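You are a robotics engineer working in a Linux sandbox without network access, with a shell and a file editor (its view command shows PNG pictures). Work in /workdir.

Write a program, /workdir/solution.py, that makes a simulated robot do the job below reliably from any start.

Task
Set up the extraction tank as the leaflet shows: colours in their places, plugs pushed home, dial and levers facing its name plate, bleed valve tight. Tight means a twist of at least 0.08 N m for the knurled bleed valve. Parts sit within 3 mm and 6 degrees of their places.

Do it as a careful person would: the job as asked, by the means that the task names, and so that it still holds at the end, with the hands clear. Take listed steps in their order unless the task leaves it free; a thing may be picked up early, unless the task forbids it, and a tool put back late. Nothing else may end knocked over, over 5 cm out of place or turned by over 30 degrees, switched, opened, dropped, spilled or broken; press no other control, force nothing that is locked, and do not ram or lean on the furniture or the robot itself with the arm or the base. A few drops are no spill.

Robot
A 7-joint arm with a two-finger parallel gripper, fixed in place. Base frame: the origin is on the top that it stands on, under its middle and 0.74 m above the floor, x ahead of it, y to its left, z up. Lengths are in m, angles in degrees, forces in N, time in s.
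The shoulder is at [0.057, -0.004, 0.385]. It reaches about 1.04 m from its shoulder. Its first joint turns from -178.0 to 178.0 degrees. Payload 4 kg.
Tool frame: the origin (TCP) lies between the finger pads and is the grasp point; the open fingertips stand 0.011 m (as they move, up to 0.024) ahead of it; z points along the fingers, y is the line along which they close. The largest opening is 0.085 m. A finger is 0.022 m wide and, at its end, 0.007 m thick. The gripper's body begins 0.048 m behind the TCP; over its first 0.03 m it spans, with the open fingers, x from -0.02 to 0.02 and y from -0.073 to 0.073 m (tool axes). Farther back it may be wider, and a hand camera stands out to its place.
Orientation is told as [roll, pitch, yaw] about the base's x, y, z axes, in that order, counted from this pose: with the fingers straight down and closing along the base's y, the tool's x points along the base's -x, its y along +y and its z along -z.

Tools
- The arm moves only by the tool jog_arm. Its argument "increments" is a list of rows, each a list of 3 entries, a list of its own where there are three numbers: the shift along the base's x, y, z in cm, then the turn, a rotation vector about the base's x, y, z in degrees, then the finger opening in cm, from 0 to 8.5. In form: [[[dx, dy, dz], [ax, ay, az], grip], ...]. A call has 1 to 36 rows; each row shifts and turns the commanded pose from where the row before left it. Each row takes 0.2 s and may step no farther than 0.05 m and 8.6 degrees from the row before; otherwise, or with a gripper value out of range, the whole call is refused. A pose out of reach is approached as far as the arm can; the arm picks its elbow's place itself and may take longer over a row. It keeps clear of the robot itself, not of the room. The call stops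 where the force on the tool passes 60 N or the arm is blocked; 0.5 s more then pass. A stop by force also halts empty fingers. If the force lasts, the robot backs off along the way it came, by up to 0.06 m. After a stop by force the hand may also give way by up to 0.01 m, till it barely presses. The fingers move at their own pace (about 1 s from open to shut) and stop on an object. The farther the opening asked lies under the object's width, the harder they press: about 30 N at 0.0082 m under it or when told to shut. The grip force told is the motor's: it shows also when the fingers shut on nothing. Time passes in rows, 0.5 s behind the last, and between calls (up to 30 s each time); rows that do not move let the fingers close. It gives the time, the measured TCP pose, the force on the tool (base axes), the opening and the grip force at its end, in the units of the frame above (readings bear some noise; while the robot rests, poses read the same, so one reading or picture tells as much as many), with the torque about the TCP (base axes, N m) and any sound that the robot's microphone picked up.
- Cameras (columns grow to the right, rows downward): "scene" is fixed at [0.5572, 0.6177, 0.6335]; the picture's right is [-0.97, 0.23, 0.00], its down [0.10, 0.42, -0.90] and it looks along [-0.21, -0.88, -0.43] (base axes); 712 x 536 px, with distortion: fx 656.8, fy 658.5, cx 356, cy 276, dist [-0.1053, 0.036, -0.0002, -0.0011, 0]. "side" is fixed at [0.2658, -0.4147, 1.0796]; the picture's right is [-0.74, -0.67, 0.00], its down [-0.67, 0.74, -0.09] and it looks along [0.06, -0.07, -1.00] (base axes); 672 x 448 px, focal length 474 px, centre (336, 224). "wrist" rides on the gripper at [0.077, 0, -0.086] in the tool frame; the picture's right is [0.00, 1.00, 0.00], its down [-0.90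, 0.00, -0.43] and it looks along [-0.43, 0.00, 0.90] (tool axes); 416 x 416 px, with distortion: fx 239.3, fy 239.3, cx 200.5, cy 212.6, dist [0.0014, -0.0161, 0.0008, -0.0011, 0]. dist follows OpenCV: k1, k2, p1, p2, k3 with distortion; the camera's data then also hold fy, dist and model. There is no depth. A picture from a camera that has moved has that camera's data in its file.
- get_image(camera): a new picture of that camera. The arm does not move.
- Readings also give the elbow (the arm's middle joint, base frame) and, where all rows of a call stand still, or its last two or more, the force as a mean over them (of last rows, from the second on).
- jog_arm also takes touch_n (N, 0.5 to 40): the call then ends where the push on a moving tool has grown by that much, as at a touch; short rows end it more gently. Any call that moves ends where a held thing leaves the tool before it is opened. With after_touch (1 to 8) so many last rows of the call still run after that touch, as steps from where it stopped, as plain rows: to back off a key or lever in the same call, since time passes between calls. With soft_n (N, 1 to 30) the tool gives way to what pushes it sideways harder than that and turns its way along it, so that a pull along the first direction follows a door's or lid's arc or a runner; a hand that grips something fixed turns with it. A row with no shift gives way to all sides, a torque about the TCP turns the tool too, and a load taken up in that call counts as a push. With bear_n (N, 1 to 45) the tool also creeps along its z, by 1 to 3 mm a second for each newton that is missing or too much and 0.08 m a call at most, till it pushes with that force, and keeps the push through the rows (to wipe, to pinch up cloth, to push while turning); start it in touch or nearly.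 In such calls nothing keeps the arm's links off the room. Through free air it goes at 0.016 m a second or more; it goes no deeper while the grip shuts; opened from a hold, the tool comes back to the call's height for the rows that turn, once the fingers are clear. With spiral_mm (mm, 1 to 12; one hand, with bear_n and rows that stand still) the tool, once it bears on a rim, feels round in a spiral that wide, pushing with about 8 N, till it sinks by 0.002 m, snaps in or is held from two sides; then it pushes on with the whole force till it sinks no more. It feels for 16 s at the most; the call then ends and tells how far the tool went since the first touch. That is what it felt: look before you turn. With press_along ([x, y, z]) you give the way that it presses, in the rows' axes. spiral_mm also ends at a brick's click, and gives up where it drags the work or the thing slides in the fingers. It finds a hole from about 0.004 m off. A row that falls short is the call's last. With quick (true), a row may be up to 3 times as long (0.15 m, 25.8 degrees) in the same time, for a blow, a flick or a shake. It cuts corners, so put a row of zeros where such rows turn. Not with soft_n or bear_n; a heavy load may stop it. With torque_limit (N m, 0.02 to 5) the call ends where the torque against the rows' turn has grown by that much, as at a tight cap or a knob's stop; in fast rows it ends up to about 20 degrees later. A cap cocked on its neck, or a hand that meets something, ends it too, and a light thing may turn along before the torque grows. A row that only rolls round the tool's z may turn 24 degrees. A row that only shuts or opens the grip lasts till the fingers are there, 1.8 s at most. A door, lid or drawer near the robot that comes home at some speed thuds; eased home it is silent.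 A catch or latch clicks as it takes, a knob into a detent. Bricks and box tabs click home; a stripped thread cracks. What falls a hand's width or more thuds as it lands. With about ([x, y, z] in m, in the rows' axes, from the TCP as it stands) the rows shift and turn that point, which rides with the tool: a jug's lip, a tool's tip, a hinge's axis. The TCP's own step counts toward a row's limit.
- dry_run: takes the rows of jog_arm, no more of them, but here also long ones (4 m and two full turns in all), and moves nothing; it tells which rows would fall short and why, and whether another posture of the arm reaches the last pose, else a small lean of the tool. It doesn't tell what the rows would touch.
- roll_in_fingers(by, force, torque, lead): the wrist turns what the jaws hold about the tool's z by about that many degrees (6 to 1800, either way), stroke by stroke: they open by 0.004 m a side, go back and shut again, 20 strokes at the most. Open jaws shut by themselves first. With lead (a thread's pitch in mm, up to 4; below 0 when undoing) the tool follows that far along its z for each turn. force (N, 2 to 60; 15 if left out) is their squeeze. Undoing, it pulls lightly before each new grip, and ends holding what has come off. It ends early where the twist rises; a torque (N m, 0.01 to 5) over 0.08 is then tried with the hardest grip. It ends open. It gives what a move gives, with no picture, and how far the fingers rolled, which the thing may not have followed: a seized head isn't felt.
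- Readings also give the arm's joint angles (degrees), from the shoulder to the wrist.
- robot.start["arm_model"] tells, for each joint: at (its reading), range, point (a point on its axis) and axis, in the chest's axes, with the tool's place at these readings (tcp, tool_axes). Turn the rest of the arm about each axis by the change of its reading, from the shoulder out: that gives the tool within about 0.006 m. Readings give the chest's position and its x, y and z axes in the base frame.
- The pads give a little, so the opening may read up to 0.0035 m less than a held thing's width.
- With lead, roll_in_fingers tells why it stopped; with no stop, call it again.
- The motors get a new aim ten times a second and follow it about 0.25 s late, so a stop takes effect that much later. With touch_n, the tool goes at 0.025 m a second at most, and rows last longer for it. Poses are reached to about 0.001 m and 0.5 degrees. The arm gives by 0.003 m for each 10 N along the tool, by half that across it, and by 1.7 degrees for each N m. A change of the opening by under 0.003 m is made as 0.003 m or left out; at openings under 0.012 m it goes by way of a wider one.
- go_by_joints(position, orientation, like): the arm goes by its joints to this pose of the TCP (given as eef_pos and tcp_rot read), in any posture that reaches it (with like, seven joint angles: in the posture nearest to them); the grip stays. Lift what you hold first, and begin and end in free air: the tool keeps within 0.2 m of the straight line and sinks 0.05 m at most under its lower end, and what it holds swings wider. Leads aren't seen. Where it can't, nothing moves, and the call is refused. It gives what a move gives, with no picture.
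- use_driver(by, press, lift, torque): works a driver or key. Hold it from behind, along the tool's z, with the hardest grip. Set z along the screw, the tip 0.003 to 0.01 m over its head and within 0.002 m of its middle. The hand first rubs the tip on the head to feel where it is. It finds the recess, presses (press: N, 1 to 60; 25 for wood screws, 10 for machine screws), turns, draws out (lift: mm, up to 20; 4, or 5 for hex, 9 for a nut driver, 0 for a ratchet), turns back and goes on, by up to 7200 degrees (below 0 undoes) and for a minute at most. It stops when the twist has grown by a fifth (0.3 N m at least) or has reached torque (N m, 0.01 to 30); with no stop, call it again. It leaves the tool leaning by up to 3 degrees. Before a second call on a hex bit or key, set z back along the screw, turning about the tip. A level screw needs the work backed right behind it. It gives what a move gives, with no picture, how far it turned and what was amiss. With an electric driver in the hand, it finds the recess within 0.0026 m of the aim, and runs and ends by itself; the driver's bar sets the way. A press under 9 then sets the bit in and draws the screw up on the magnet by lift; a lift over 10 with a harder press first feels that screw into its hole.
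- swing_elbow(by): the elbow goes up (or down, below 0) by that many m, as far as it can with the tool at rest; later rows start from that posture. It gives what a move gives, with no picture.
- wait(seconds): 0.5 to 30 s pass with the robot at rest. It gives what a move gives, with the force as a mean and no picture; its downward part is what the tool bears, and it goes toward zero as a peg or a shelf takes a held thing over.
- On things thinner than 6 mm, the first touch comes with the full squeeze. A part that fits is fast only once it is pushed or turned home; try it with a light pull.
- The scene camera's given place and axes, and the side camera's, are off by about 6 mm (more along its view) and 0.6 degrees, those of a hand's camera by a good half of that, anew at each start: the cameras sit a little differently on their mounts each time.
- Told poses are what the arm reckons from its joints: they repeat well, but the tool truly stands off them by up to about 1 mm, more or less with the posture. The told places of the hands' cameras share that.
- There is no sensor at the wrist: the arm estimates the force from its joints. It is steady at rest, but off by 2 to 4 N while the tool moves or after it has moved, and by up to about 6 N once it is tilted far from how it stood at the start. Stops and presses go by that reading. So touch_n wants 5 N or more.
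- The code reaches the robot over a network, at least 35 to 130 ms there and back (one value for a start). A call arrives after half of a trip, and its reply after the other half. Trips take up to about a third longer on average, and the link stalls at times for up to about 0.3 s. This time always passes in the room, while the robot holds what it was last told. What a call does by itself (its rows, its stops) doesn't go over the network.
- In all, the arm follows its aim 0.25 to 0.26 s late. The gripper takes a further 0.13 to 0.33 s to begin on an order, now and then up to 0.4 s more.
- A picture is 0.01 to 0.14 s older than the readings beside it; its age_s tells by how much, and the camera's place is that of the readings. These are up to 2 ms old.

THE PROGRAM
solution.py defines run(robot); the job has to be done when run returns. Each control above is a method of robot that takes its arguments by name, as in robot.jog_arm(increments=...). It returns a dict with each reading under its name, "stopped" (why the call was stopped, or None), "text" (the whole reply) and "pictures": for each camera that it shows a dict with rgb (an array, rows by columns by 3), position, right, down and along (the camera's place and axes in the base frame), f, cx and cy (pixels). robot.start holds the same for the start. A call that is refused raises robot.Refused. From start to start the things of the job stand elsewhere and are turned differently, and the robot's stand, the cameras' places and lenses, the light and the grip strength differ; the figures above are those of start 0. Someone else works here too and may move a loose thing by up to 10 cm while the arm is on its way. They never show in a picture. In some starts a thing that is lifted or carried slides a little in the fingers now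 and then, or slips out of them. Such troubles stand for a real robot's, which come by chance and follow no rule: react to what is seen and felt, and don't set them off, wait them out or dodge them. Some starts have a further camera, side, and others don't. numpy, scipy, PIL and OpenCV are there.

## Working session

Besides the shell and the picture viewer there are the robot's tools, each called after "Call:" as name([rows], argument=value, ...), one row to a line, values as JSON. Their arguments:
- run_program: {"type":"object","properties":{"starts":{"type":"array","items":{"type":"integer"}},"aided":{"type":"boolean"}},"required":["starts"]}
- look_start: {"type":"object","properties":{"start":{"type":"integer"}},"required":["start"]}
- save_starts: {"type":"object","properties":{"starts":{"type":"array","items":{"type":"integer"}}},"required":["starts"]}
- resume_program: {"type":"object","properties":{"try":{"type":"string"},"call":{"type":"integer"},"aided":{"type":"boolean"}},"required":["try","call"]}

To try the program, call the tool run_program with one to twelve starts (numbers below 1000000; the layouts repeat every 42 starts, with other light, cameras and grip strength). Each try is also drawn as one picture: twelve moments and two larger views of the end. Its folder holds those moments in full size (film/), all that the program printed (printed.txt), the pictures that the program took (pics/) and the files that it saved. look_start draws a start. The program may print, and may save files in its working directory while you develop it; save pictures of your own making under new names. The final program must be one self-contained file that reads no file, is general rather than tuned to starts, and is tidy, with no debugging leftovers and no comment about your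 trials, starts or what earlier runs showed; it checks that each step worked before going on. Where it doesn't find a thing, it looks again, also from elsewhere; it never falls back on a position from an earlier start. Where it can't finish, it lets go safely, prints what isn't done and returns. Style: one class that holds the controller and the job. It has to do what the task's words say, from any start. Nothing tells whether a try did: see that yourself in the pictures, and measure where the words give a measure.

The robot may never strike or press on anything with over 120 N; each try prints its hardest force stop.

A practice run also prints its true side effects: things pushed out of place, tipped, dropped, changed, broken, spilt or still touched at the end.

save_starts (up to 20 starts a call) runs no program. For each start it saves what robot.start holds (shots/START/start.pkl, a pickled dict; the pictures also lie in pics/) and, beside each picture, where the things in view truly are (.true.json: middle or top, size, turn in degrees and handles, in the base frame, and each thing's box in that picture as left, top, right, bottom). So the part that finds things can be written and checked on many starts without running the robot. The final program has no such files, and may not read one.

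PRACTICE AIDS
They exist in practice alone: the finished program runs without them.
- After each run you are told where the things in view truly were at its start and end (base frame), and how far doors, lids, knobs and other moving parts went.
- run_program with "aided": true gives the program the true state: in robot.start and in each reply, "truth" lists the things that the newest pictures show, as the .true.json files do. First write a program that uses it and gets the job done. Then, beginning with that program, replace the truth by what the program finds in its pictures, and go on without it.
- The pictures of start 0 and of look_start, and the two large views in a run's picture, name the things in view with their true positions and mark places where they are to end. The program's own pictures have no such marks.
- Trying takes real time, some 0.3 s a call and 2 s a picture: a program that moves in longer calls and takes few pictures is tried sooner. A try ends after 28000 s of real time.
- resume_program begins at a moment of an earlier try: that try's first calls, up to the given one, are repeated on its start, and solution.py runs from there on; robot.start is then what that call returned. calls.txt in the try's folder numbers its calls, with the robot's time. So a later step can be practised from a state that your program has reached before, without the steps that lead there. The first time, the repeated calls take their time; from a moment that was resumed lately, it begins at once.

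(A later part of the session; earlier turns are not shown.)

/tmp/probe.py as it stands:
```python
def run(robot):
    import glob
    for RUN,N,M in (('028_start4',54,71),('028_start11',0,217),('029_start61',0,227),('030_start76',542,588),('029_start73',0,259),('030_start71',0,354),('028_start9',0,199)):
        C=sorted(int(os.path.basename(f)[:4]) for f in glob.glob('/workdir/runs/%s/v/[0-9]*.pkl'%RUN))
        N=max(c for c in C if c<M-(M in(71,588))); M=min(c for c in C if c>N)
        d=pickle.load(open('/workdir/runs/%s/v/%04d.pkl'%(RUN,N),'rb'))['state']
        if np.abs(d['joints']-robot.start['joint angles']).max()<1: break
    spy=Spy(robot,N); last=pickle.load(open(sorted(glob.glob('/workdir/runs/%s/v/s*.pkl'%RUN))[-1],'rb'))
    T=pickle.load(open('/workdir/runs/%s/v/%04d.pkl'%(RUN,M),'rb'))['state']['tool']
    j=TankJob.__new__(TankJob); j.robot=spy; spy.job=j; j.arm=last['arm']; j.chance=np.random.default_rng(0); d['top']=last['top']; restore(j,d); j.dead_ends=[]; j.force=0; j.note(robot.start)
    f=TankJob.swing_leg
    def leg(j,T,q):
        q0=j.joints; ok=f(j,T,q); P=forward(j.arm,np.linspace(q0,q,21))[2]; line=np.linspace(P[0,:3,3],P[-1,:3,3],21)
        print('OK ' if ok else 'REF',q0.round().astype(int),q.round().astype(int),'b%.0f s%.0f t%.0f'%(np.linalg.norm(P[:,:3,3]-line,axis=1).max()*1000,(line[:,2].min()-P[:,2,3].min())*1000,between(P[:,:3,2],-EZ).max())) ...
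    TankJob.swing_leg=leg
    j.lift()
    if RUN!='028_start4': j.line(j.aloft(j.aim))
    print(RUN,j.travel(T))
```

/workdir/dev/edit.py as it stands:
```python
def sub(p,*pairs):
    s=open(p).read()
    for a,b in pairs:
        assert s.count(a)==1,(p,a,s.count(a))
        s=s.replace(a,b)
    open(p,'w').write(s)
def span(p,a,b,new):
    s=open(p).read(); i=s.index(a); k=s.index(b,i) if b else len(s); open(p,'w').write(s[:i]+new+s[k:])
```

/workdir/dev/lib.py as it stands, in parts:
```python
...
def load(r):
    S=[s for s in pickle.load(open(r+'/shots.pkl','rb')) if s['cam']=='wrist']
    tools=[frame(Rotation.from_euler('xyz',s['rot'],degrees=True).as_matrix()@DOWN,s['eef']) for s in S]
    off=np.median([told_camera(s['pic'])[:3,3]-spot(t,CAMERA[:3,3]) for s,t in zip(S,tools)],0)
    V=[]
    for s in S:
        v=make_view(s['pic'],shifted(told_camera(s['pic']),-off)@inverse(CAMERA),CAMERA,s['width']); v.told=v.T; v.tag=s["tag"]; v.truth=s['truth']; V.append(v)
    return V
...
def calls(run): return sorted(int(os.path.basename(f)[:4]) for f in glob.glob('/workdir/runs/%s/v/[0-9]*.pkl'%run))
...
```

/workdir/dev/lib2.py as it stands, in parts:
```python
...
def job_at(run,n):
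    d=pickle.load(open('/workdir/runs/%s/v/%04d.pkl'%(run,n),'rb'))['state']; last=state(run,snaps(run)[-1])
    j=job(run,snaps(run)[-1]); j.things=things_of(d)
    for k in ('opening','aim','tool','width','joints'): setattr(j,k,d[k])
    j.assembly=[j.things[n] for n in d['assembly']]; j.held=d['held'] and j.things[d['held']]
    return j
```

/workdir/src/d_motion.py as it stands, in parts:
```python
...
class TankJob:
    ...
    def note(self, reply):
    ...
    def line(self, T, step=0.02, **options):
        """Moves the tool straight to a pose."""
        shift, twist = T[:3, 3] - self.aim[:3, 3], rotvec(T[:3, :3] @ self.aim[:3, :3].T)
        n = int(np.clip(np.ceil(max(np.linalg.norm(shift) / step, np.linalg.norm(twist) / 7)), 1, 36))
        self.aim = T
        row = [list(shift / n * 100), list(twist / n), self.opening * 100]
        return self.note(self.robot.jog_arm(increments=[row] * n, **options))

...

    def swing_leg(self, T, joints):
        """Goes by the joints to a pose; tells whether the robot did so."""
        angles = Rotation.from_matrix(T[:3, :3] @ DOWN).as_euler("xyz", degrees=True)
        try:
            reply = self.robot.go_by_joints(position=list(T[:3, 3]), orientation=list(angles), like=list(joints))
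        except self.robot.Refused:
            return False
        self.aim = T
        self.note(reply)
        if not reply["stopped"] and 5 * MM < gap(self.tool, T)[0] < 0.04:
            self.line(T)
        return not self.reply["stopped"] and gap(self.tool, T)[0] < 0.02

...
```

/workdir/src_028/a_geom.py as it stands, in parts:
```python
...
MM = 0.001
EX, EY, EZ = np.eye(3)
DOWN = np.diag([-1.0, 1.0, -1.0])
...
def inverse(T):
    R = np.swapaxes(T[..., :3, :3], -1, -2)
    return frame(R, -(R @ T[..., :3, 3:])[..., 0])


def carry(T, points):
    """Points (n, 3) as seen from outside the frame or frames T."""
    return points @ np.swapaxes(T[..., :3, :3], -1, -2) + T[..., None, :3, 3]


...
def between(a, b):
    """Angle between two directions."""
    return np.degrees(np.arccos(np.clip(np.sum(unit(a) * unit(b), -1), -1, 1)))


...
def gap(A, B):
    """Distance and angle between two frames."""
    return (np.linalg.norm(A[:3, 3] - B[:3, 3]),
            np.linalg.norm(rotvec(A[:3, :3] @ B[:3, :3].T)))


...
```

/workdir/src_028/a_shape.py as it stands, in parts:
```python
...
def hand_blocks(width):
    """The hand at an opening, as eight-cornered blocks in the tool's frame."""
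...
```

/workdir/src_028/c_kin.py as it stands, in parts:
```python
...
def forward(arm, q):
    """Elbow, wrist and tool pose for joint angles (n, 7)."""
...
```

Call:
resume_program(try="029_start61", call=223)

```text
start 61: the program ran to its end; ended at 534 s after 9 calls; force stops 0; side effects: ex gauge is still touched; picture: runs/035_start61/film.png
truly, at the start (base frame, m): extraction tank middle [0.492, 0.348, 0.036], turned 94.0 degrees; white tube rack middle [0.801, 0.463, 0.021], turned 167.0 degrees; teal tank lid middle [0.848, 0.309, 0.021], turned 1.0 degrees; red collection tube middle [0.371, 0.256, 0.025], turned -94.0 degrees; yellow collection tube middle [0.27, 0.32, 0.031], turned 180.0 degrees; blue collection tube middle [0.306, 0.269, 0.025], turned 173.0 degrees; vacuum gauge middle [0.216, 0.256, 0.01], turned -130.0 degrees; knurled bleed valve middle [0.28, 0.49, 0.024], turned -180.0 degrees; white stopcock middle [0.37, 0.424, 0.029], turned 0.0 degrees; red sorbent cartridge middle [0.21, 0.356, 0.01], turned -174.0 degrees; white stopcock middle [0.318, 0.317, 0.026], turned -33.0 degrees; yellow sorbent cartridge middle [0.374, 0.588, 0.01], turned -107.0 degrees; white stopcock middle [0.212, 0.455, 0.006], turned -139.0 degrees; blue sorbent cartridge middle [0.193, 0.403, 0.01], turned 151.0 degrees; cartridge board middle [0.32, 0.405, 0.012], turned -180.0 degrees
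truly, at the end (base frame, m): extraction tank middle [0.492, 0.348, 0.036], turned 94.0 degrees; white tube rack middle [0.492, 0.348, 0.025], turned 94.0 degrees; teal tank lid middle [0.492, 0.348, 0.08], turned 94.0 degrees; red collection tube middle [0.495, 0.301, 0.039], turned -98.0 degrees; yellow collection tube middle [0.492, 0.348, 0.039], turned -174.0 degrees; blue collection tube middle [0.488, 0.394, 0.039], turned 177.0 degrees; vacuum gauge middle [0.463, 0.278, 0.153], turned 95.0 degrees; knurled bleed valve middle [0.28, 0.49, 0.024], turned 180.0 degrees; white stopcock middle [0.37, 0.424, 0.029], turned 0.0 degrees; red sorbent cartridge middle [0.21, 0.356, 0.01], turned -174.0 degrees; white stopcock middle [0.318, 0.317, 0.026], turned -33.0 degrees; yellow sorbent cartridge middle [0.374, 0.588, 0.01], turned -107.0 degrees; white stopcock middle [0.212, 0.455, 0.006], turned -139.0 degrees; blue sorbent cartridge middle [0.193, 0.403, 0.01], turned 151.0 degrees; cartridge board middle [0.32, 0.405, 0.012], turned 180.0 degrees; leaflet middle [0.485, 0.023, 0.133], turned 164.0 degrees
REF [ 80  48 -16 115  46  63   6] [ 90  17   9 141  95  45  81] b40 s0 t53
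REF [ 80  48 -16 115  46  63   6] [  80   20   28  128   87   27 -131] b50 s0 t48
REF [ 80  48 -16 115  46  63   6] [ 90  -1   9 141  95  45  81] b51 s0 t60
REF [ 80  48 -16 115  46  63   6] [  33   48  -35  134  116   67 -161] b33 s0 t48
OK  [ 80  48 -16 115  46  63   6] [ 58  43 -34 130  81  72 -74] b12 s0 t48
OK  [ 59  44 -34 129  81  72 -74] [  23   56  -51  134  116   81 -154] b8 s2 t48
029_start61 True
```

```bash
cd /workdir && sed -n '/^def finger_reach/,$p' src/a_shape.py; cat > /tmp/a.py <<'E'
exec(open('/workdir/dev/lib2.py').read())
import re
for pr,run,N in (('031_start77','030_start77',113),('032_start4','028_start4',54),('033_start76','030_start76',542),('034_start11','028_start11',213),('035_start61','029_start61',223)):
    j=job_at(run,N); t=j.held; B=hand_blocks(round(j.width,3)); print(pr,t.name,len(B))
    planes=[ConvexHull(b).equations for b in B]; rows=[]
    for l in open('runs/%s/printed.txt'%pr):
        m=re.match(r'(OK |REF) \[(.*?)\] (?:-> )?\[(.*?)\]',l)
        if not m: continue
        a,b=(np.array(x.split(),float) for x in m.group(2,3))
        if np.abs(a-b).max()<12: continue
        P=forward(j.arm,np.linspace(a,b,60))[2]; W=carry(P[0]@t.in_hand,t.body.points[::2]); L=carry(inverse(P),W).reshape(-1,3)
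        d=np.array([(L@p[:,:3].T+p[:,3]).max(1).min() for p in planes])/MM
        rows.append((m[1],a,b,np.r_[np.minimum(d[0:14:2],d[1:14:2]),d[14:]].round().astype(int)))
    for r in sorted(rows,key=lambda r:r[0])[::1 if len(rows)<22 else 2]: print(' ',r[0],r[2].astype(int),r[3])
E
python /tmp/a.py
```

```text
def finger_reach(width):
    """How far the fingertips stand ahead of the TCP at an opening."""
    return np.sqrt(0.0575 ** 2 - (width / 2 - 0.0055) ** 2) - 0.033


def hand_blocks(width):
    """The hand at an opening, as eight-cornered blocks in the tool's frame."""
    w, tip = width / MM / 2, finger_reach(width) / MM
    knee = (min(w + 50, 73), -64 - 0.5 * max(w - 15, 0))
    side_views = [
        (11, [(w, tip), (w + 7, tip), (w + 7.5, tip - 7), (w, tip - 7)]),
        (11.5, [(w, tip - 7), (w + 11.5, tip - 9), (w + 13, tip - 35), (w, tip - 35)]),
        (14, [(w + 0.5, tip - 35), (w + 15, tip - 35), (w + 32, tip - 47), (w + 1, tip - 52)]),
        (8, [(w + 18, tip - 52), (w + 32, tip - 47), knee, (knee[0] - 18, knee[1])]),
        (19.5, [(w + 1, tip - 42), (w + 14, tip - 42), (21, -78), (6, -78)]),
        (15, [(30, -76), knee, (knee[0] - 5, knee[1] - 20), (30, -96)])]
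    blocks = [[(x, s * y, z) for x in (-half, half) for y, z in quad]
              for half, quad in side_views for s in (-1, 1)]
    profiles = [
        (23, [(-15, -48), (15, -48), (15, -75), (-15, -75)]),
        (38, [(-20, -72), (20, -72), (38, -100), (-38, -100)]),
        (19, [(-55, -79), (-28, -79), (-28, -126), (-55, -126)]),
        (23, [(62, -97), (89, -82), (102, -106), (74, -124)]),
        (12, [(36, -116), (66, -102), (74, -118), (36, -134)]),
        (46, [(36, -124), (80, -124), (80, -178), (36, -178)])]
    blocks += [[(x, y, z) for y in (-half, half) for x, z in quad] for half, quad in profiles]
    return np.array(blocks) * MM

031_start77 red tube 18
  OK  [ 94  33  10 137  70  40 127] [ -1   1  15  39  22  85  52  83 124 129 128]
  OK  [ 85  24   6 128  55  50 103] [ -3  -2  15  34  22  78  52  83 124 129 128]
  OK  [ 92  32   6 136  70  42 127] [ -3  -6   7  12  12  46  37  67  96 102 112]
  OK  [ 92  32   6 136  70  42 127] [ -3  -5  12  21  18  66  49  80 113 119 125]
  OK  [ 78  32   6 136  70  42 127] [ -3  -6   3  12   5  36  22  33 103 103  87]
  OK  [ 92  32   6 136  70  42 127] [ -3  -2  15  39  22  85  52  83 122 129 128]
  OK  [ 92  32   6 119  70  42 127] [ -3  -4  15  39  22  85  52  83  71  89 128]
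  OK  [ 92  32   6 136  70  42 127] [ -3  -2  13  31  18  63  44  60 124 129 116]
  OK  [ 92  32   6 136  39  42 127] [ -3  -2  14  31  20  63  46  64 124 129 118]
  OK  [ 92  32   6 136  70  42 127] [ -3  -6  14  24  19  44  43  77  68  81 115]
  OK  [ 92  32   6 136  70  59 127] [ -3  -2  14  26  19  48  43  72 124 129 117]
  OK  [ 92  32   6 136  70  42 127] [ -3  -6  15  21  21  50  45  77  77  89 120]
  OK  [ 92  32   6 136  70  42  79] [ -3  -3  15  39  22  85  52  83 122 127 128]
  OK  [ 92  32   6 136  70  42 127] [ -3  -6  15  38  22  84  52  83 120 126 128]
  OK  [ 78  16   6 119  39  59  79] [ -3  -3  15  36  22  80  52  83 124 129 128]
  OK  [ 92  32   6 136  70  42 127] [-3 -6 -1  1  3 16 23 46 63 72 77]
  REF [ 78  16   6 119  39  59  79] [ -3  -2  15  34  22  78  52  83 123 129 128]
  REF [ 81  20   6 123  47  55  91] [ -3  -2  15  33  22  77  52  83 120 129 128]
  REF [ 92  16   6 136  70  42 127] [ -3  -3  15  39  22  85  52  83 124 129 128]
032_start4 rack 18
  OK  [ -21   62    5   21  -23   74 -141] [-2 -1  6 22  8 50 29 64 62 71 96]
  OK  [ -21   47    6   21  -22   88 -145] [-3 -2  6 22  8 50 29 64 62 71 96]
  OK  [ -22   41   26   80  -61   57 -129] [ -3  -4  -3  -6  -7  -9 -14 -13  31  32  30]
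  OK  [  -1   62   47  102 -101   27 -113] [ -2  -6  -7  -6  -7  -7 -14   1  11   7   5]
  REF [-21  57  -7  68  31  36 -24] [-1 -6 -7  7 -1 50 24 57 62 71 96]
  REF [-18  58  -6  70  45  37 -38] [-1 -5 -7  5 -6 32 22 54 62 71 96]
  REF [-18  48  -6  75  45  37 -38] [ 1 -6  3 15  5 50 28 62 62 71 96]
  REF [-24  55  -7  67  18  38 -12] [-1 -6  0 12  4 50 27 60 62 71 96]
  REF [-14  53  -4  70  45  47 -41] [ -2  -3  -8  -7  -7  -9 -13 -11 -11   8  -5]
  REF [-14  45  -5  73  46  46 -41] [-1 -6 -7 -8 -7 -2 -1 11 26 35 49]
  REF [-18  48  -5  69  31  45 -27] [-1 -6 -8 -6 -7 -9 -5  4  3 23 28]
  REF [-22  45  -6  67  19  47 -15] [-1 -6 -7 -7 -7  4  5 27 29 40 64]
  REF [-14  33  -5  74  46  46 -41] [-2 -6 -1  9  2 50 26 59 62 71 96]
  REF [-26  43  -7  64   9  51  -5] [-3 -6 -7  2 -4 35 22 54 61 71 96]
  REF [-25  34  -6  65   9  58  -7] [-1 -6 -7 -7 -7 -9 -7  1 19 28 17]
033_start76 red cartridge 18
  OK  [ -35   20  -60  133 -140  -25  142] [  0   1  13  37  20  83  51  82 116 125 127]
  OK  [ -47   21  -75  127 -144  -35  146] [  0   1  13  37  20  83  51  82 116 125 127]
  OK  [ -55   27  -89  122 -140  -47  142] [  0   1  13  37  20  83  51  82 116 125 127]
  OK  [-55   6 -67 141 -91 -12 114] [ -3  -5   9  17   9  31  30  56  96 102 101]
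  OK  [ -81   18 -103  135 -111  -30  135] [ -3   0  13  37  20  83  51  82 116 125 127]
  OK  [ -80   29 -111  128 -114  -46  140] [ -2   1  13  37  20  83  51  82 116 125 127]
  OK  [-82   3 -83 140 -72 -11 112] [ -3  -6  -2   9   3  54  33  64  79  90 109]
  OK  [-87 -15 -70 133 -66  16 107] [ -3   0  13  37  20  83  51  82 116 125 127]
  OK  [-79  18 -52 119 -36  36  88] [ -3  -6  -1  17   2  63  32  63  91  97 108]
  OK  [-55  26 -35 101  -6  55  69] [ -2  -6  -1  17   4  63  34  65  63  73 108]
  OK  [-23  35 -17  87  23  74  49] [-1 -5 -5  7 -6 47 22 55 41 50 84]
  OK  [ 7 61  0 83 53 93 30] [-1 -2 -7  4 -7 26 -2 31 48 54 65]
  REF [-48  17 -45 141 -92   4 114] [ -3  -4  12  23  16  54  46  77 116 125 122]
  REF [-53  11 -57 141 -94  -3 117] [ -2  -5  10  20  12  42  37  67 116 124 112]
  REF [-67  20 -45 130 -43  23  86] [ -3  -6   9  15   9  59  36  67 107 117 112]
  REF [-85  14 -77 139 -70   1 109] [ -3  -5   3  14   8  59  39  70  96 106 115]
  REF [-79  21 -55 125 -30  24  85] [ -1  -6  -5  16   1  62  32  63  86  98 108]
  REF [-68   8 -49 130 -40  15  92] [ -3  -6   6  26  13  72  43  74 102 112 119]
034_start11 lid 18
  OK  [-21  52   2  67  45  42 138] [-2 -6 -8  3 -7 15  9 43 41 49 72]
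  OK  [-39  44 -14  89  73  15 140] [ -3  -1  19  37  22  65  47  80  77  87 120]
  OK  [-43  29  -9  94  82  -5 141] [ -2  -1  19  37  22  65  47  80  75  87 120]
  OK  [-44  41   6  72 129 -52 112] [-2 -6 -7 -7 -7 -7 -8  5 47 49 39]
  REF [-35  68   0  32  -3  72  31] [ -3   0  19  27  22  65  47  80  77  87 120]
  REF [-42  68 -13  39  -3  73 -92] [-3 -6 -8 -6 -7 12  4 35 30 45 64]
  REF [-38  65 -14  33  10  74  27] [ -3  -5  16  20  20  61  46  78  77  87 120]
  REF [-31  69  27  39 -40  78 -78] [ -2  -6  -7  -8  -7  -8 -13  10  10  24  39]
  REF [ -50   72  -42   39   26   75 -102] [ -3  -5  -7  -7  -7  -9 -14   9   6  21  33]
  REF [-41  65 -30  31  25  78  22] [ -3  -6  10  15  15  55  43  74  77  87 119]
  REF [-38  53   9  79 117 -36 111] [-3 -6 -4  6  0 29 20 55 32 45 78]
  REF [-45  48  -1  87 105 -29 127] [ 0 -6 -7 -6 -7  0 -1 30 26 36 56]
  REF [-44  40  -8  94  82 -10 140] [ -2  -4  14  28  16  52  36  73  62  72 106]
035_start61 gauge 18
  OK  [ 58  43 -34 130  81  72 -74] [-3 -6  5 12  7 21 25 55 66 73 76]
  OK  [  23   56  -51  134  116   81 -154] [ -3  -5  -7  -1  -7   2  -8 -13  59  56  51]
  REF [ 90  17   9 141  95  45  81] [ -3  -4   9  29  16  68  44  75  55  73 108]
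  REF [  80   20   28  128   87   27 -131] [ -2  -5   5  11  10  32  36  63  94 100  92]
  REF [ 90  -1   9 141  95  45  81] [ -2  -5  10  35  17  76  44  75  73  90 120]
  REF [  33   48  -35  134  116   67 -161] [-3 -6 -3  0  0  7 16 42 55 62 51]
```

```bash
cd /workdir && cat > /tmp/a.py <<'E'
exec(open('/workdir/dev/lib2.py').read())
import re
for pr,run,N in (('031_start77','030_start77',113),('032_start4','028_start4',54),('033_start76','030_start76',542),('034_start11','028_start11',213),('035_start61','029_start61',223)):
    j=job_at(run,N); t=j.held; print(pr,t.name); rows=[]
    for l in open('runs/%s/printed.txt'%pr):
        m=re.match(r'(OK |REF) \[(.*?)\] (?:-> )?\[(.*?)\]',l)
        if not m: continue
        a,b=(np.array(x.split(),float) for x in m.group(2,3))
        if np.abs(a-b).max()<15: continue
        E,W,P=forward(j.arm,np.linspace(a,b,41)); H=P@t.in_hand; tl=between(H[:,:3,2],EZ); up=between(P[:,:3,:3]@P[0,2,:3],EZ); up1=between(P[:,:3,:3]@P[-1,2,:3],EZ)
        rows.append('%s d%4.0f turn%4.0f tilt %3.0f %3.0f %3.0f up %3.0f %3.0f z %3.0f %3.0f r %3.0f %3.0f'%(m[1],np.linalg.norm(P[0,:3,3]-P[-1,:3,3])/MM,gap(P[0],P[-1])[1],tl[0],tl.max(),tl[-1],up.max(),up[-1],P[0,2,3]/MM,P[-1,2,3]/MM,*(np.linalg.norm(P[[0,-1],:2,3],axis=1)/MM)))
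    rows=sorted(set(rows)); print('\n'.join(' | '.join(rows[k:k+2]) for k in range(0,len(rows),2)))
E
python /tmp/a.py
```

```text
031_start77 red tube
OK  d  10 turn  48 tilt  49  78  78 up  31  31 z 206 206 r 374 378 | OK  d  10 turn  48 tilt  79  79  48 up  33  33 z 208 206 r 375 378
OK  d  62 turn  51 tilt  51  78  78 up  28  28 z 259 206 r 396 378 | OK  d  63 turn  50 tilt  78  78  51 up  29  29 z 206 261 r 378 399
OK  d  88 turn  17 tilt  78  91  91 up  17  17 z 206 274 r 379 394 | OK  d  95 turn  17 tilt  91  91  78 up  16  16 z 272 206 r 390 378
OK  d 105 turn  31 tilt  79  79  75 up   6   6 z 204 184 r 374 272 | OK  d 110 turn  99 tilt  79  79  30 up  51  51 z 208 314 r 376 395
OK  d 111 turn  32 tilt  76  78  78 up   7   7 z 182 206 r 273 378 | OK  d 116 turn 101 tilt  29  78  78 up  50  50 z 315 206 r 400 378
OK  d 118 turn  82 tilt  89  92  80 up  45  45 z  95 203 r 358 374 | OK  d 158 turn  16 tilt  65  78  78 up  16  16 z 244 206 r 503 378
OK  d 169 turn  17 tilt  78  78  64 up  17  17 z 208 243 r 379 503 | REF d  85 turn  16 tilt  79  79  64 up  16  16 z 208 281 r 378 405
REF d  94 turn  76 tilt  78  78  38 up  41  41 z 206 291 r 378 402 | REF d 114 turn 100 tilt  78  78  30 up  50  50 z 206 314 r 378 395
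032_start4 rack
OK  d 181 turn   1 tilt   0   1   1 up   1   1 z 360 520 r 868 785 | OK  d 201 turn   1 tilt   1   1   1 up   1   1 z 155 352 r 904 868
OK  d 240 turn  38 tilt   1  23  23 up  24  24 z 523 314 r 790 718 | OK  d 244 turn  37 tilt  24  24   1 up  24  24 z 311  97 r 715 668
REF d 148 turn 153 tilt   1  54  54 up  55  54 z 155 156 r 904 786 | REF d 149 turn 148 tilt   0  52  52 up  53  53 z 360 316 r 868 761
REF d 153 turn 153 tilt   0  73  73 up  73  73 z 360 429 r 868 764 | REF d 153 turn 154 tilt   0  63  63 up  64  63 z 360 289 r 868 765
REF d 157 turn 150 tilt   1  52  52 up  52  52 z 155 174 r 904 779 | REF d 158 turn 149 tilt   0  54  54 up  54  54 z 360 284 r 868 763
REF d 158 turn 154 tilt   1  57  57 up  58  57 z 155 149 r 904 783 | REF d 169 turn 146 tilt   1  54  54 up  54  54 z 523 402 r 790 724
REF d 174 turn 151 tilt   0  56  56 up  56  56 z 360 251 r 868 766 | REF d 184 turn 155 tilt   1  62  62 up  62  62 z 155 242 r 904 778
REF d 210 turn 153 tilt   0  59  58 up  59  58 z 360 210 r 868 761
033_start76 red cartridge
OK  d  38 turn   2 tilt 104 104 104 up   1   1 z 338 376 r 477 475 | OK  d  40 turn   0 tilt  88  88  88 up   0   0 z 203 243 r 412 411
OK  d  42 turn   1 tilt 103 103 103 up   1   0 z 297 339 r 456 458 | OK  d  43 turn   1 tilt  88  88  88 up   1   1 z 239 281 r 426 427
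OK  d  43 turn   1 tilt 103 105 103 up   2   1 z 340 382 r 490 491 | OK  d  44 turn  25 tilt 111 111  91 up  21  21 z 341 307 r 498 494
OK  d  44 turn  34 tilt 102 111 111 up  33  33 z 382 348 r 496 493 | OK  d  46 turn  56 tilt  54  54   0 up  54  54 z 276 238 r 510 519
OK  d  47 turn  38 tilt  91  91  55 up  36  36 z 303 276 r 505 504 | OK  d  58 turn  15 tilt 104 107 103 up  14  14 z 367 338 r 491 474
OK  d  72 turn  26 tilt  88 104 104 up  25  25 z 309 304 r 450 449 | REF d  35 turn  14 tilt 103 106 104 up  13  13 z 340 331 r 490 489
REF d  57 turn   9 tilt 104 111 110 up   9   9 z 338 314 r 477 465 | REF d  60 turn  28 tilt 103 110 108 up  28  28 z 340 305 r 490 482
REF d  68 turn  23 tilt 103 110 106 up  23  23 z 297 277 r 456 457 | REF d  73 turn  19 tilt  88 104 104 up  19  19 z 273 278 r 434 442
REF d  78 turn  15 tilt  88 103 103 up  15  15 z 239 248 r 426 434
034_start11 lid
OK  d  34 turn  37 tilt   0  30  30 up  30  30 z 285 256 r 816 803 | OK  d  35 turn   1 tilt  32  32  32 up   1   1 z 260 294 r 788 786
OK  d  36 turn   1 tilt  32  32  31 up   1   1 z 216 252 r 782 780 | OK  d  36 turn  31 tilt  29  35  32 up   7   4 z 249 218 r 794 783
OK  d 117 turn  17 tilt  47  55  55 up   8   8 z 421 538 r 779 768 | OK  d 126 turn  20 tilt  32  47  47 up  15  15 z 296 422 r 787 779
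OK  d 191 turn  29 tilt  55  55  30 up  25  25 z 543 353 r 770 757 | OK  d 201 turn  35 tilt  31  31   1 up  32  32 z 355 155 r 761 749
REF d  13 turn  16 tilt  32  37  37 up   8   8 z 296 291 r 787 775 | REF d  37 turn  31 tilt  32  32  24 up  12  12 z 216 184 r 782 767
REF d  41 turn 126 tilt   0  25  25 up  25  25 z 249 244 r 826 791 | REF d  50 turn 125 tilt   1  24  24 up  24  24 z 212 218 r 833 789
REF d  57 turn  30 tilt  32  36  29 up  10  10 z 260 209 r 788 765 | REF d  70 turn 127 tilt   1  23  23 up  24  24 z 135 182 r 845 794
REF d  71 turn  29 tilt  32  45  41 up  13  10 z 296 365 r 787 766 | REF d  73 turn  29 tilt  32  39  32 up   9   9 z 296 227 r 787 766
REF d  93 turn 109 tilt   1  22   0 up  23   1 z 175 191 r 839 750 | REF d 108 turn 110 tilt   1  21   1 up  22   1 z 212 155 r 833 749
REF d 111 turn 111 tilt   1  22   0 up  23   1 z 212 156 r 833 748 | REF d 121 turn 110 tilt   0  23   1 up  23   1 z 249 159 r 826 751
REF d 123 turn 109 tilt   0  17   1 up  17   1 z 249 155 r 826 749 | REF d 123 turn 110 tilt   0  20   1 up  20   1 z 249 158 r 826 748
REF d 128 turn 109 tilt   0  19   0 up  19   0 z 249 151 r 826 748 | REF d 129 turn 110 tilt   0  21   0 up  21   0 z 249 151 r 826 746
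REF d 148 turn 110 tilt   0  20   0 up  20   0 z 285 157 r 816 749
035_start61 gauge
OK  d 127 turn  85 tilt  66  66   0 up  66  66 z 197 172 r 429 525 | OK  d 133 turn  66 tilt  90  90  67 up  57  57 z 144 203 r 340 428
REF d 210 turn 101 tilt  90  94  87 up  40  40 z 144 311 r 340 449 | REF d 239 turn 148 tilt  90  90   1 up  89  89 z 144 172 r 340 523
REF d 294 turn  94 tilt  90 101 101 up  31  31 z 144 409 r 340 454 | REF d 300 turn 148 tilt  90  90   1 up  90  90 z 144 317 r 340 530
```

```bash
cd /workdir && cat > /tmp/a.py <<'E'
exec(open('/workdir/dev/lib2.py').read())
rows=[]
for r in sorted(glob.glob('runs/02[89]*')+glob.glob('runs/030*')):
    run=os.path.basename(r); C=calls(run); K={int(l.split()[0]):l.split()[-1] for l in open(r+'/calls.txt') if l[0].isdigit()}
    S={c:pickle.load(open(r+'/v/%04d.pkl'%c,'rb'))['state'] for c in C}
    for a,b in zip(C,C[1:]):
        if S[a]['held'] and S[b]['held']==S[a]['held']:
            g=sum(K.get(k)=='go_by_joints' for k in range(a,b)); jj=sum(K.get(k)=='jog_arm' for k in range(a,b))
            if g==1 and jj<=5: rows.append((round(gap(S[a]['tool'],S[b]['tool'])[1]),round(gap(S[a]['tool'],S[b]['tool'])[0]/MM),S[a]['held'],(S[b]['joints']-S[a]['joints']).round().astype(int).tolist(),round(between(S[a]['tool'][:3,2],-EZ)),round(between(S[b]['tool'][:3,2],-EZ))))
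rows.sort(reverse=True); print(len(rows),sum(r[0]>105 for r in rows))
for r in rows[:22]: print(r)
print(*[r for r in rows if r[2] in('lid','rack')][:8],sep='\n')
E
python /tmp/a.py
```

```text
841 68
(175, 260, 'stopcock 3', [-19, -7, 1, -24, -3, 32, -162], 1, 0)
(175, 260, 'lid', [19, 4, -3, -36, 3, 32, 154], 1, 0)
(173, 551, 'stopcock 1', [-42, -23, 2, 18, 29, -15, -137], 45, 46)
(171, 255, 'stopcock 2', [-3, -19, -1, 32, 32, 4, -186], 30, 60)
(171, 250, 'stopcock 1', [15, -35, 2, 45, -3, -6, -185], 44, 46)
(170, 475, 'gauge', [-31, -1, 1, -25, 36, 16, -134], 43, 47)
(169, 166, 'gauge', [-13, -10, 3, -10, -5, 20, -149], 0, 0)
(167, 321, 'lid', [9, -24, -16, 38, 8, 7, 169], 10, 10)
(167, 314, 'stopcock 1', [-25, -7, 2, -24, -3, 30, -164], 1, 0)
(167, 273, 'gauge', [-25, -7, 3, -10, -5, 17, -136], 2, 0)
(166, 274, 'stopcock 3', [-2, -7, 4, -19, 14, 1, -196], 15, 15)
(165, 263, 'stopcock 1', [1, -10, 29, -33, -51, 29, -133], 1, 0)
(164, 196, 'gauge', [-17, -7, 2, -12, -6, 18, -141], 2, 0)
(162, 257, 'stopcock 1', [4, -12, 29, -34, -64, 30, -121], 0, 0)
(157, 332, 'stopcock 3', [-35, -2, -16, -35, 15, 39, 175], 0, 0)
(157, 295, 'stopcock 3', [-29, -12, 0, -20, 2, 32, 184], 0, 0)
(156, 385, 'stopcock 1', [-29, -3, 17, -34, -16, 40, -157], 1, 0)
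(156, 305, 'stopcock 2', [-23, -2, 0, -37, 1, 40, 178], 0, 0)
(156, 295, 'stopcock 2', [-20, -3, 3, -32, -6, 36, -178], 1, 0)
(155, 410, 'red cartridge', [-37, -20, 1, -15, 21, -16, -119], 45, 44)
(155, 288, 'stopcock 3', [-20, -7, 0, -42, 1, 49, 174], 1, 0)
(155, 245, 'stopcock 2', [-16, -2, -4, -34, 4, 36, 167], 0, 0)
(175, 260, 'lid', [19, 4, -3, -36, 3, 32, 154], 1, 0)
(167, 321, 'lid', [9, -24, -16, 38, 8, 7, 169], 10, 10)
(151, 129, 'lid', [7, -14, 2, 8, -2, 6, -156], 0, 0)
(146, 275, 'lid', [6, -22, -1, 30, -19, 14, 149], 15, 15)
(134, 271, 'lid', [10, -32, -4, 54, 12, -7, 119], 10, 10)
(124, 194, 'lid', [4, -13, 3, 11, -2, 29, -125], 15, 15)
(116, 255, 'lid', [-10, -26, -2, 41, -39, 14, 146], 25, 25)
(103, 268, 'lid', [24, -8, 0, -7, 1, 15, -128], 0, 0)
```

```bash
cd /workdir && python - <<'E'
exec(open('dev/edit.py').read())
span('src/d_motion.py','    def swing_leg(self, T, joints):','        self.aim = T\n        self.note(reply)','''    def swing_leg(self, T, joints):
        """Goes by the joints to a pose, in shorter legs if the robot won't take the whole; tells whether it got there."""
        angles = Rotation.from_matrix(T[:3, :3] @ DOWN).as_euler("xyz", degrees=True)
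        try:
            reply = self.robot.go_by_joints(position=list(T[:3, 3]), orientation=list(angles), like=list(joints))
        except self.robot.Refused:
            middle = (self.joints + joints) / 2
            return (np.abs(joints - middle).max() > 10 and self.swing_leg(forward(self.arm, middle[None])[2][0], middle)
                    and self.swing_leg(T, joints))
''')
E
sed -i "s/q0=j.joints; ok=f(j,T,q);/q0=j.joints; D.append(0); ok=f(j,T,q); D.pop();/; s/print('OK ' if ok else 'REF',/print(' '*len(D),'OK ' if ok else 'REF',/; s/    f=TankJob.swing_leg/    f=TankJob.swing_leg; D=[]/" /tmp/probe.py; dev/mk.sh /tmp/probe.py
```

```text
(no output)
```

Call:
resume_program(try="028_start11", call=213)

```text
start 11: the program ran to its end; ended at 527 s after 9 calls; force stops 0; side effects: ex lid is still touched; picture: runs/036_start11/film.png
truly, at the start (base frame, m): extraction tank middle [0.585, -0.312, 0.036], turned -130.0 degrees; white tube rack middle [0.861, -0.387, 0.021], turned 121.0 degrees; teal tank lid middle [0.723, -0.447, 0.021], turned 120.0 degrees; red collection tube middle [0.331, -0.183, 0.009], turned 130.0 degrees; yellow collection tube middle [0.263, -0.104, 0.025], turned -142.0 degrees; blue collection tube middle [0.327, -0.083, 0.031], turned 146.0 degrees; vacuum gauge middle [0.535, -0.059, 0.043], turned 132.0 degrees; knurled bleed valve middle [0.482, 0.001, 0.024], turned 132.0 degrees; white stopcock middle [0.359, -0.209, 0.006], turned 175.0 degrees; red sorbent cartridge middle [0.297, -0.165, 0.01], turned 86.0 degrees; white stopcock middle [0.412, 0.016, 0.006], turned 132.0 degrees; yellow sorbent cartridge middle [0.458, -0.142, 0.047], turned 132.0 degrees; white stopcock middle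 [0.382, -0.01, 0.006], turned -56.0 degrees; blue sorbent cartridge middle [0.456, 0.047, 0.014], turned 114.0 degrees; cartridge board middle [0.445, -0.086, 0.012], turned 132.0 degrees
truly, at the end (base frame, m): extraction tank middle [0.585, -0.312, 0.036], turned -130.0 degrees; white tube rack middle [0.584, -0.311, 0.025], turned 50.0 degrees; teal tank lid middle [0.654, -0.369, 0.123], turned -130.0 degrees; red collection tube middle [0.613, -0.276, 0.039], turned -169.0 degrees; yellow collection tube middle [0.583, -0.311, 0.039], turned -150.0 degrees; blue collection tube middle [0.554, -0.347, 0.039], turned 137.0 degrees; vacuum gauge middle [0.535, -0.059, 0.043], turned 132.0 degrees; knurled bleed valve middle [0.482, 0.001, 0.024], turned 132.0 degrees; white stopcock middle [0.359, -0.209, 0.006], turned 175.0 degrees; red sorbent cartridge middle [0.297, -0.165, 0.01], turned 86.0 degrees; white stopcock middle [0.412, 0.016, 0.006], turned 132.0 degrees; yellow sorbent cartridge middle [0.458, -0.142, 0.047], turned 132.0 degrees; white stopcock middle [0.382, -0.01, 0.006], turned -56.0 degrees; blue sorbent cartridge middle [0.456, 0.047, 0.014], turned 114.0 degrees; lid board middle [0.771, -0.419, 0.003], turned 120.0 degrees; leaflet middle [0.317, -0.487, 0.133], turned 139.0 degrees
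  OK  [-31  78  -1  20   9  70 150] [-33  73  -1  26   3  71  90] b0 s0 t15
  OK  [-33  73   0  26   2  71  91] [-35  68   0  32  -3  72  31] b0 s0 t11
 OK  [-31  78  -1  20   9  70 150] [-35  68   0  32  -3  72  31] b2 s0 t15
  OK  [-34  68   1  32  -4  72  32] [-37  68   0  35 -10  73 -28] b1 s0 t10
  OK  [-36  68   2  35 -12  73 -27] [-39  68   0  39 -15  73 -87] b1 s0 t14
 OK  [-34  68   1  32  -4  72  32] [-39  68   0  39 -15  73 -87] b3 s0 t14
028_start11 True
```

Call:
resume_program(try="030_start76", call=542)

```text
start 76: the program ran to its end; ended at 1337 s after 13 calls; force stops 0; side effects: ex column0 is still touched; picture: runs/037_start76/film.png
truly, at the start (base frame, m): extraction tank middle [0.511, -0.195, 0.036], turned 30.0 degrees; white tube rack middle [0.818, -0.356, 0.021], turned 44.0 degrees; teal tank lid middle [0.698, -0.47, 0.021], turned 128.0 degrees; red collection tube middle [0.348, -0.106, 0.031], turned 135.0 degrees; yellow collection tube middle [0.237, -0.091, 0.025], turned 94.0 degrees; blue collection tube middle [0.383, -0.141, 0.031], turned 135.0 degrees; vacuum gauge middle [0.296, -0.146, 0.011], turned 153.0 degrees; knurled bleed valve middle [0.44, 0.042, 0.024], turned 135.0 degrees; white stopcock middle [0.457, -0.068, 0.029], turned -45.0 degrees; red sorbent cartridge middle [0.412, 0.105, 0.01], turned 99.0 degrees; white stopcock middle [0.52, 0.038, 0.006], turned 23.0 degrees; yellow sorbent cartridge middle [0.423, -0.101, 0.047], turned 135.0 degrees; white stopcock middle [0.333, -0.18, 0.006], turned -178.0 degrees; blue sorbent cartridge middle [0.245, 0.056, 0.01], turned 133.0 degrees; cartridge board middle [0.408, -0.046, 0.012], turned 135.0 degrees; leaflet middle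 [0.364, -0.406, 0.133], turned 135.0 degrees
truly, at the end (base frame, m): extraction tank middle [0.511, -0.195, 0.036], turned 30.0 degrees; white tube rack middle [0.51, -0.195, 0.025], turned 30.0 degrees; teal tank lid middle [0.512, -0.194, 0.08], turned 30.0 degrees; red collection tube middle [0.47, -0.218, 0.039], turned 137.0 degrees; vacuum gauge middle [0.438, -0.199, 0.118], turned 30.0 degrees; knurled bleed valve middle [0.552, -0.132, 0.099], turned 135.0 degrees; white stopcock middle [0.514, -0.199, 0.104], turned 30.0 degrees; red sorbent cartridge middle [0.472, -0.217, 0.22], turned 77.0 degrees; white stopcock middle [0.554, -0.176, 0.103], turned 30.0 degrees; yellow sorbent cartridge middle [0.423, -0.102, 0.047], turned 134.0 degrees; white stopcock middle [0.475, -0.222, 0.104], turned 28.0 degrees; blue sorbent cartridge middle [0.245, 0.056, 0.01], turned 133.0 degrees; leaflet middle [0.364, -0.406, 0.133], turned 135.0 degrees; cartridge board middle [0.408, -0.047, 0.012], turned 134.0 degrees; lid board middle [0.724, -0.388, 0.003], turned 129.0 degrees
 OK  [ -16   22  -36  136 -133  -14  136] [ -35   20  -60  133 -140  -25  142] b2 s0 t16
  OK  [ -33   21  -57  131 -139  -25  142] [ -41   19  -51  136 -115  -10  128] b8 s0 t27
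  OK  [ -41   21  -51  135 -112  -12  126] [-49  17 -45 141 -92   4 114] b8 s0 t31
 OK  [ -33   21  -57  131 -139  -25  142] [-49  17 -45 141 -92   4 114] b32 s0 t31
  OK  [-45  17 -40 140 -94   6 117] [-52  23 -35 133 -69  20 102] b9 s0 t37
  OK  [-52  24 -35 132 -68  19 101] [-59  28 -30 125 -43  34  86] b8 s0 t38
 OK  [-45  17 -40 140 -94   6 117] [-59  28 -30 125 -43  34  86] b35 s0 t38
 OK  [-59  29 -30 125 -43  34  86] [-30  34 -15  95   5  64  58] b30 s6 t36
 OK  [-29  34 -14  94   5  63  58] [-9 43 -7 85 29 78 44] b13 s8 t33
 OK  [-9 43 -7 85 29 78 44] [ 7 61  0 83 53 93 30] b18 s9 t72
030_start76 True
```

Call:
resume_program(try="028_start4", call=54)

```text
start 4: the program ran to its end; ended at 187 s after 9 calls; force stops 0; side effects: ex rack is still touched; picture: runs/038_start4/film.png
truly, at the start (base frame, m): extraction tank middle [0.616, -0.149, 0.036], turned 6.0 degrees; white tube rack middle [0.892, -0.253, 0.021], turned -145.0 degrees; teal tank lid middle [0.761, -0.384, 0.021], turned 108.0 degrees; red collection tube middle [0.417, -0.035, 0.031], turned 135.0 degrees; yellow collection tube middle [0.364, -0.072, 0.009], turned 137.0 degrees; blue collection tube middle [0.373, 0.056, 0.025], turned 79.0 degrees; vacuum gauge middle [0.566, 0.057, 0.043], turned 135.0 degrees; knurled bleed valve middle [0.509, 0.113, 0.024], turned 135.0 degrees; white stopcock middle [0.439, -0.018, 0.027], turned -132.0 degrees; red sorbent cartridge middle [0.319, -0.054, 0.01], turned -102.0 degrees; white stopcock middle [0.342, 0.034, 0.006], turned 40.0 degrees; yellow sorbent cartridge middle [0.415, -0.097, 0.014], turned -33.0 degrees; white stopcock middle [0.444, 0.117, 0.008], turned 124.0 degrees; blue sorbent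 cartridge middle [0.465, 0.167, 0.01], turned 123.0 degrees; leaflet middle [0.383, -0.365, 0.133], turned 133.0 degrees
truly, at the end (base frame, m): extraction tank middle [0.616, -0.149, 0.036], turned 6.0 degrees; white tube rack middle [0.581, -0.341, 0.035], turned 134.0 degrees; teal tank lid middle [0.761, -0.384, 0.021], turned 108.0 degrees; red collection tube middle [0.417, -0.035, 0.031], turned 135.0 degrees; yellow collection tube middle [0.364, -0.072, 0.009], turned 137.0 degrees; blue collection tube middle [0.373, 0.056, 0.025], turned 79.0 degrees; vacuum gauge middle [0.566, 0.057, 0.043], turned 135.0 degrees; knurled bleed valve middle [0.509, 0.113, 0.024], turned 135.0 degrees; white stopcock middle [0.439, -0.018, 0.027], turned -132.0 degrees; red sorbent cartridge middle [0.319, -0.054, 0.01], turned -102.0 degrees; white stopcock middle [0.342, 0.034, 0.006], turned 40.0 degrees; yellow sorbent cartridge middle [0.415, -0.097, 0.014], turned -33.0 degrees; white stopcock middle [0.444, 0.117, 0.008], turned 124.0 degrees; blue sorbent cartridge middle [0.465, 0.167, 0.01], turned 123.0 degrees; leaflet middle [0.383, -0.365, 0.133], turned 133.0 degrees; lid board middle [0.803, -0.3, 0.003], turned 135.0 degrees
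 OK  [ -22   82    1   25  -24   49 -132] [ -22   76    0   26  -21   55 -135] b1 s0 t30
  OK  [ -22   76    2   26  -24   55 -134] [-21  67  -2  47   4  46 -79] b7 s0 t30
  OK  [-22  67  -2  47   4  46 -79] [-21  57  -7  68  31  36 -24] b7 s0 t25
 OK  [ -22   76    2   26  -24   55 -134] [-21  57  -7  68  31  36 -24] b28 s16 t30
 OK  [-20  58  -5  68  28  36 -22] [-38  47 -14 102  84  17  87] b37 s0 t31
 OK  [-37  47 -12 102  83  16  87] [-38  57 -14 101 114  19  58] b4 s0 t30
028_start4 True
```

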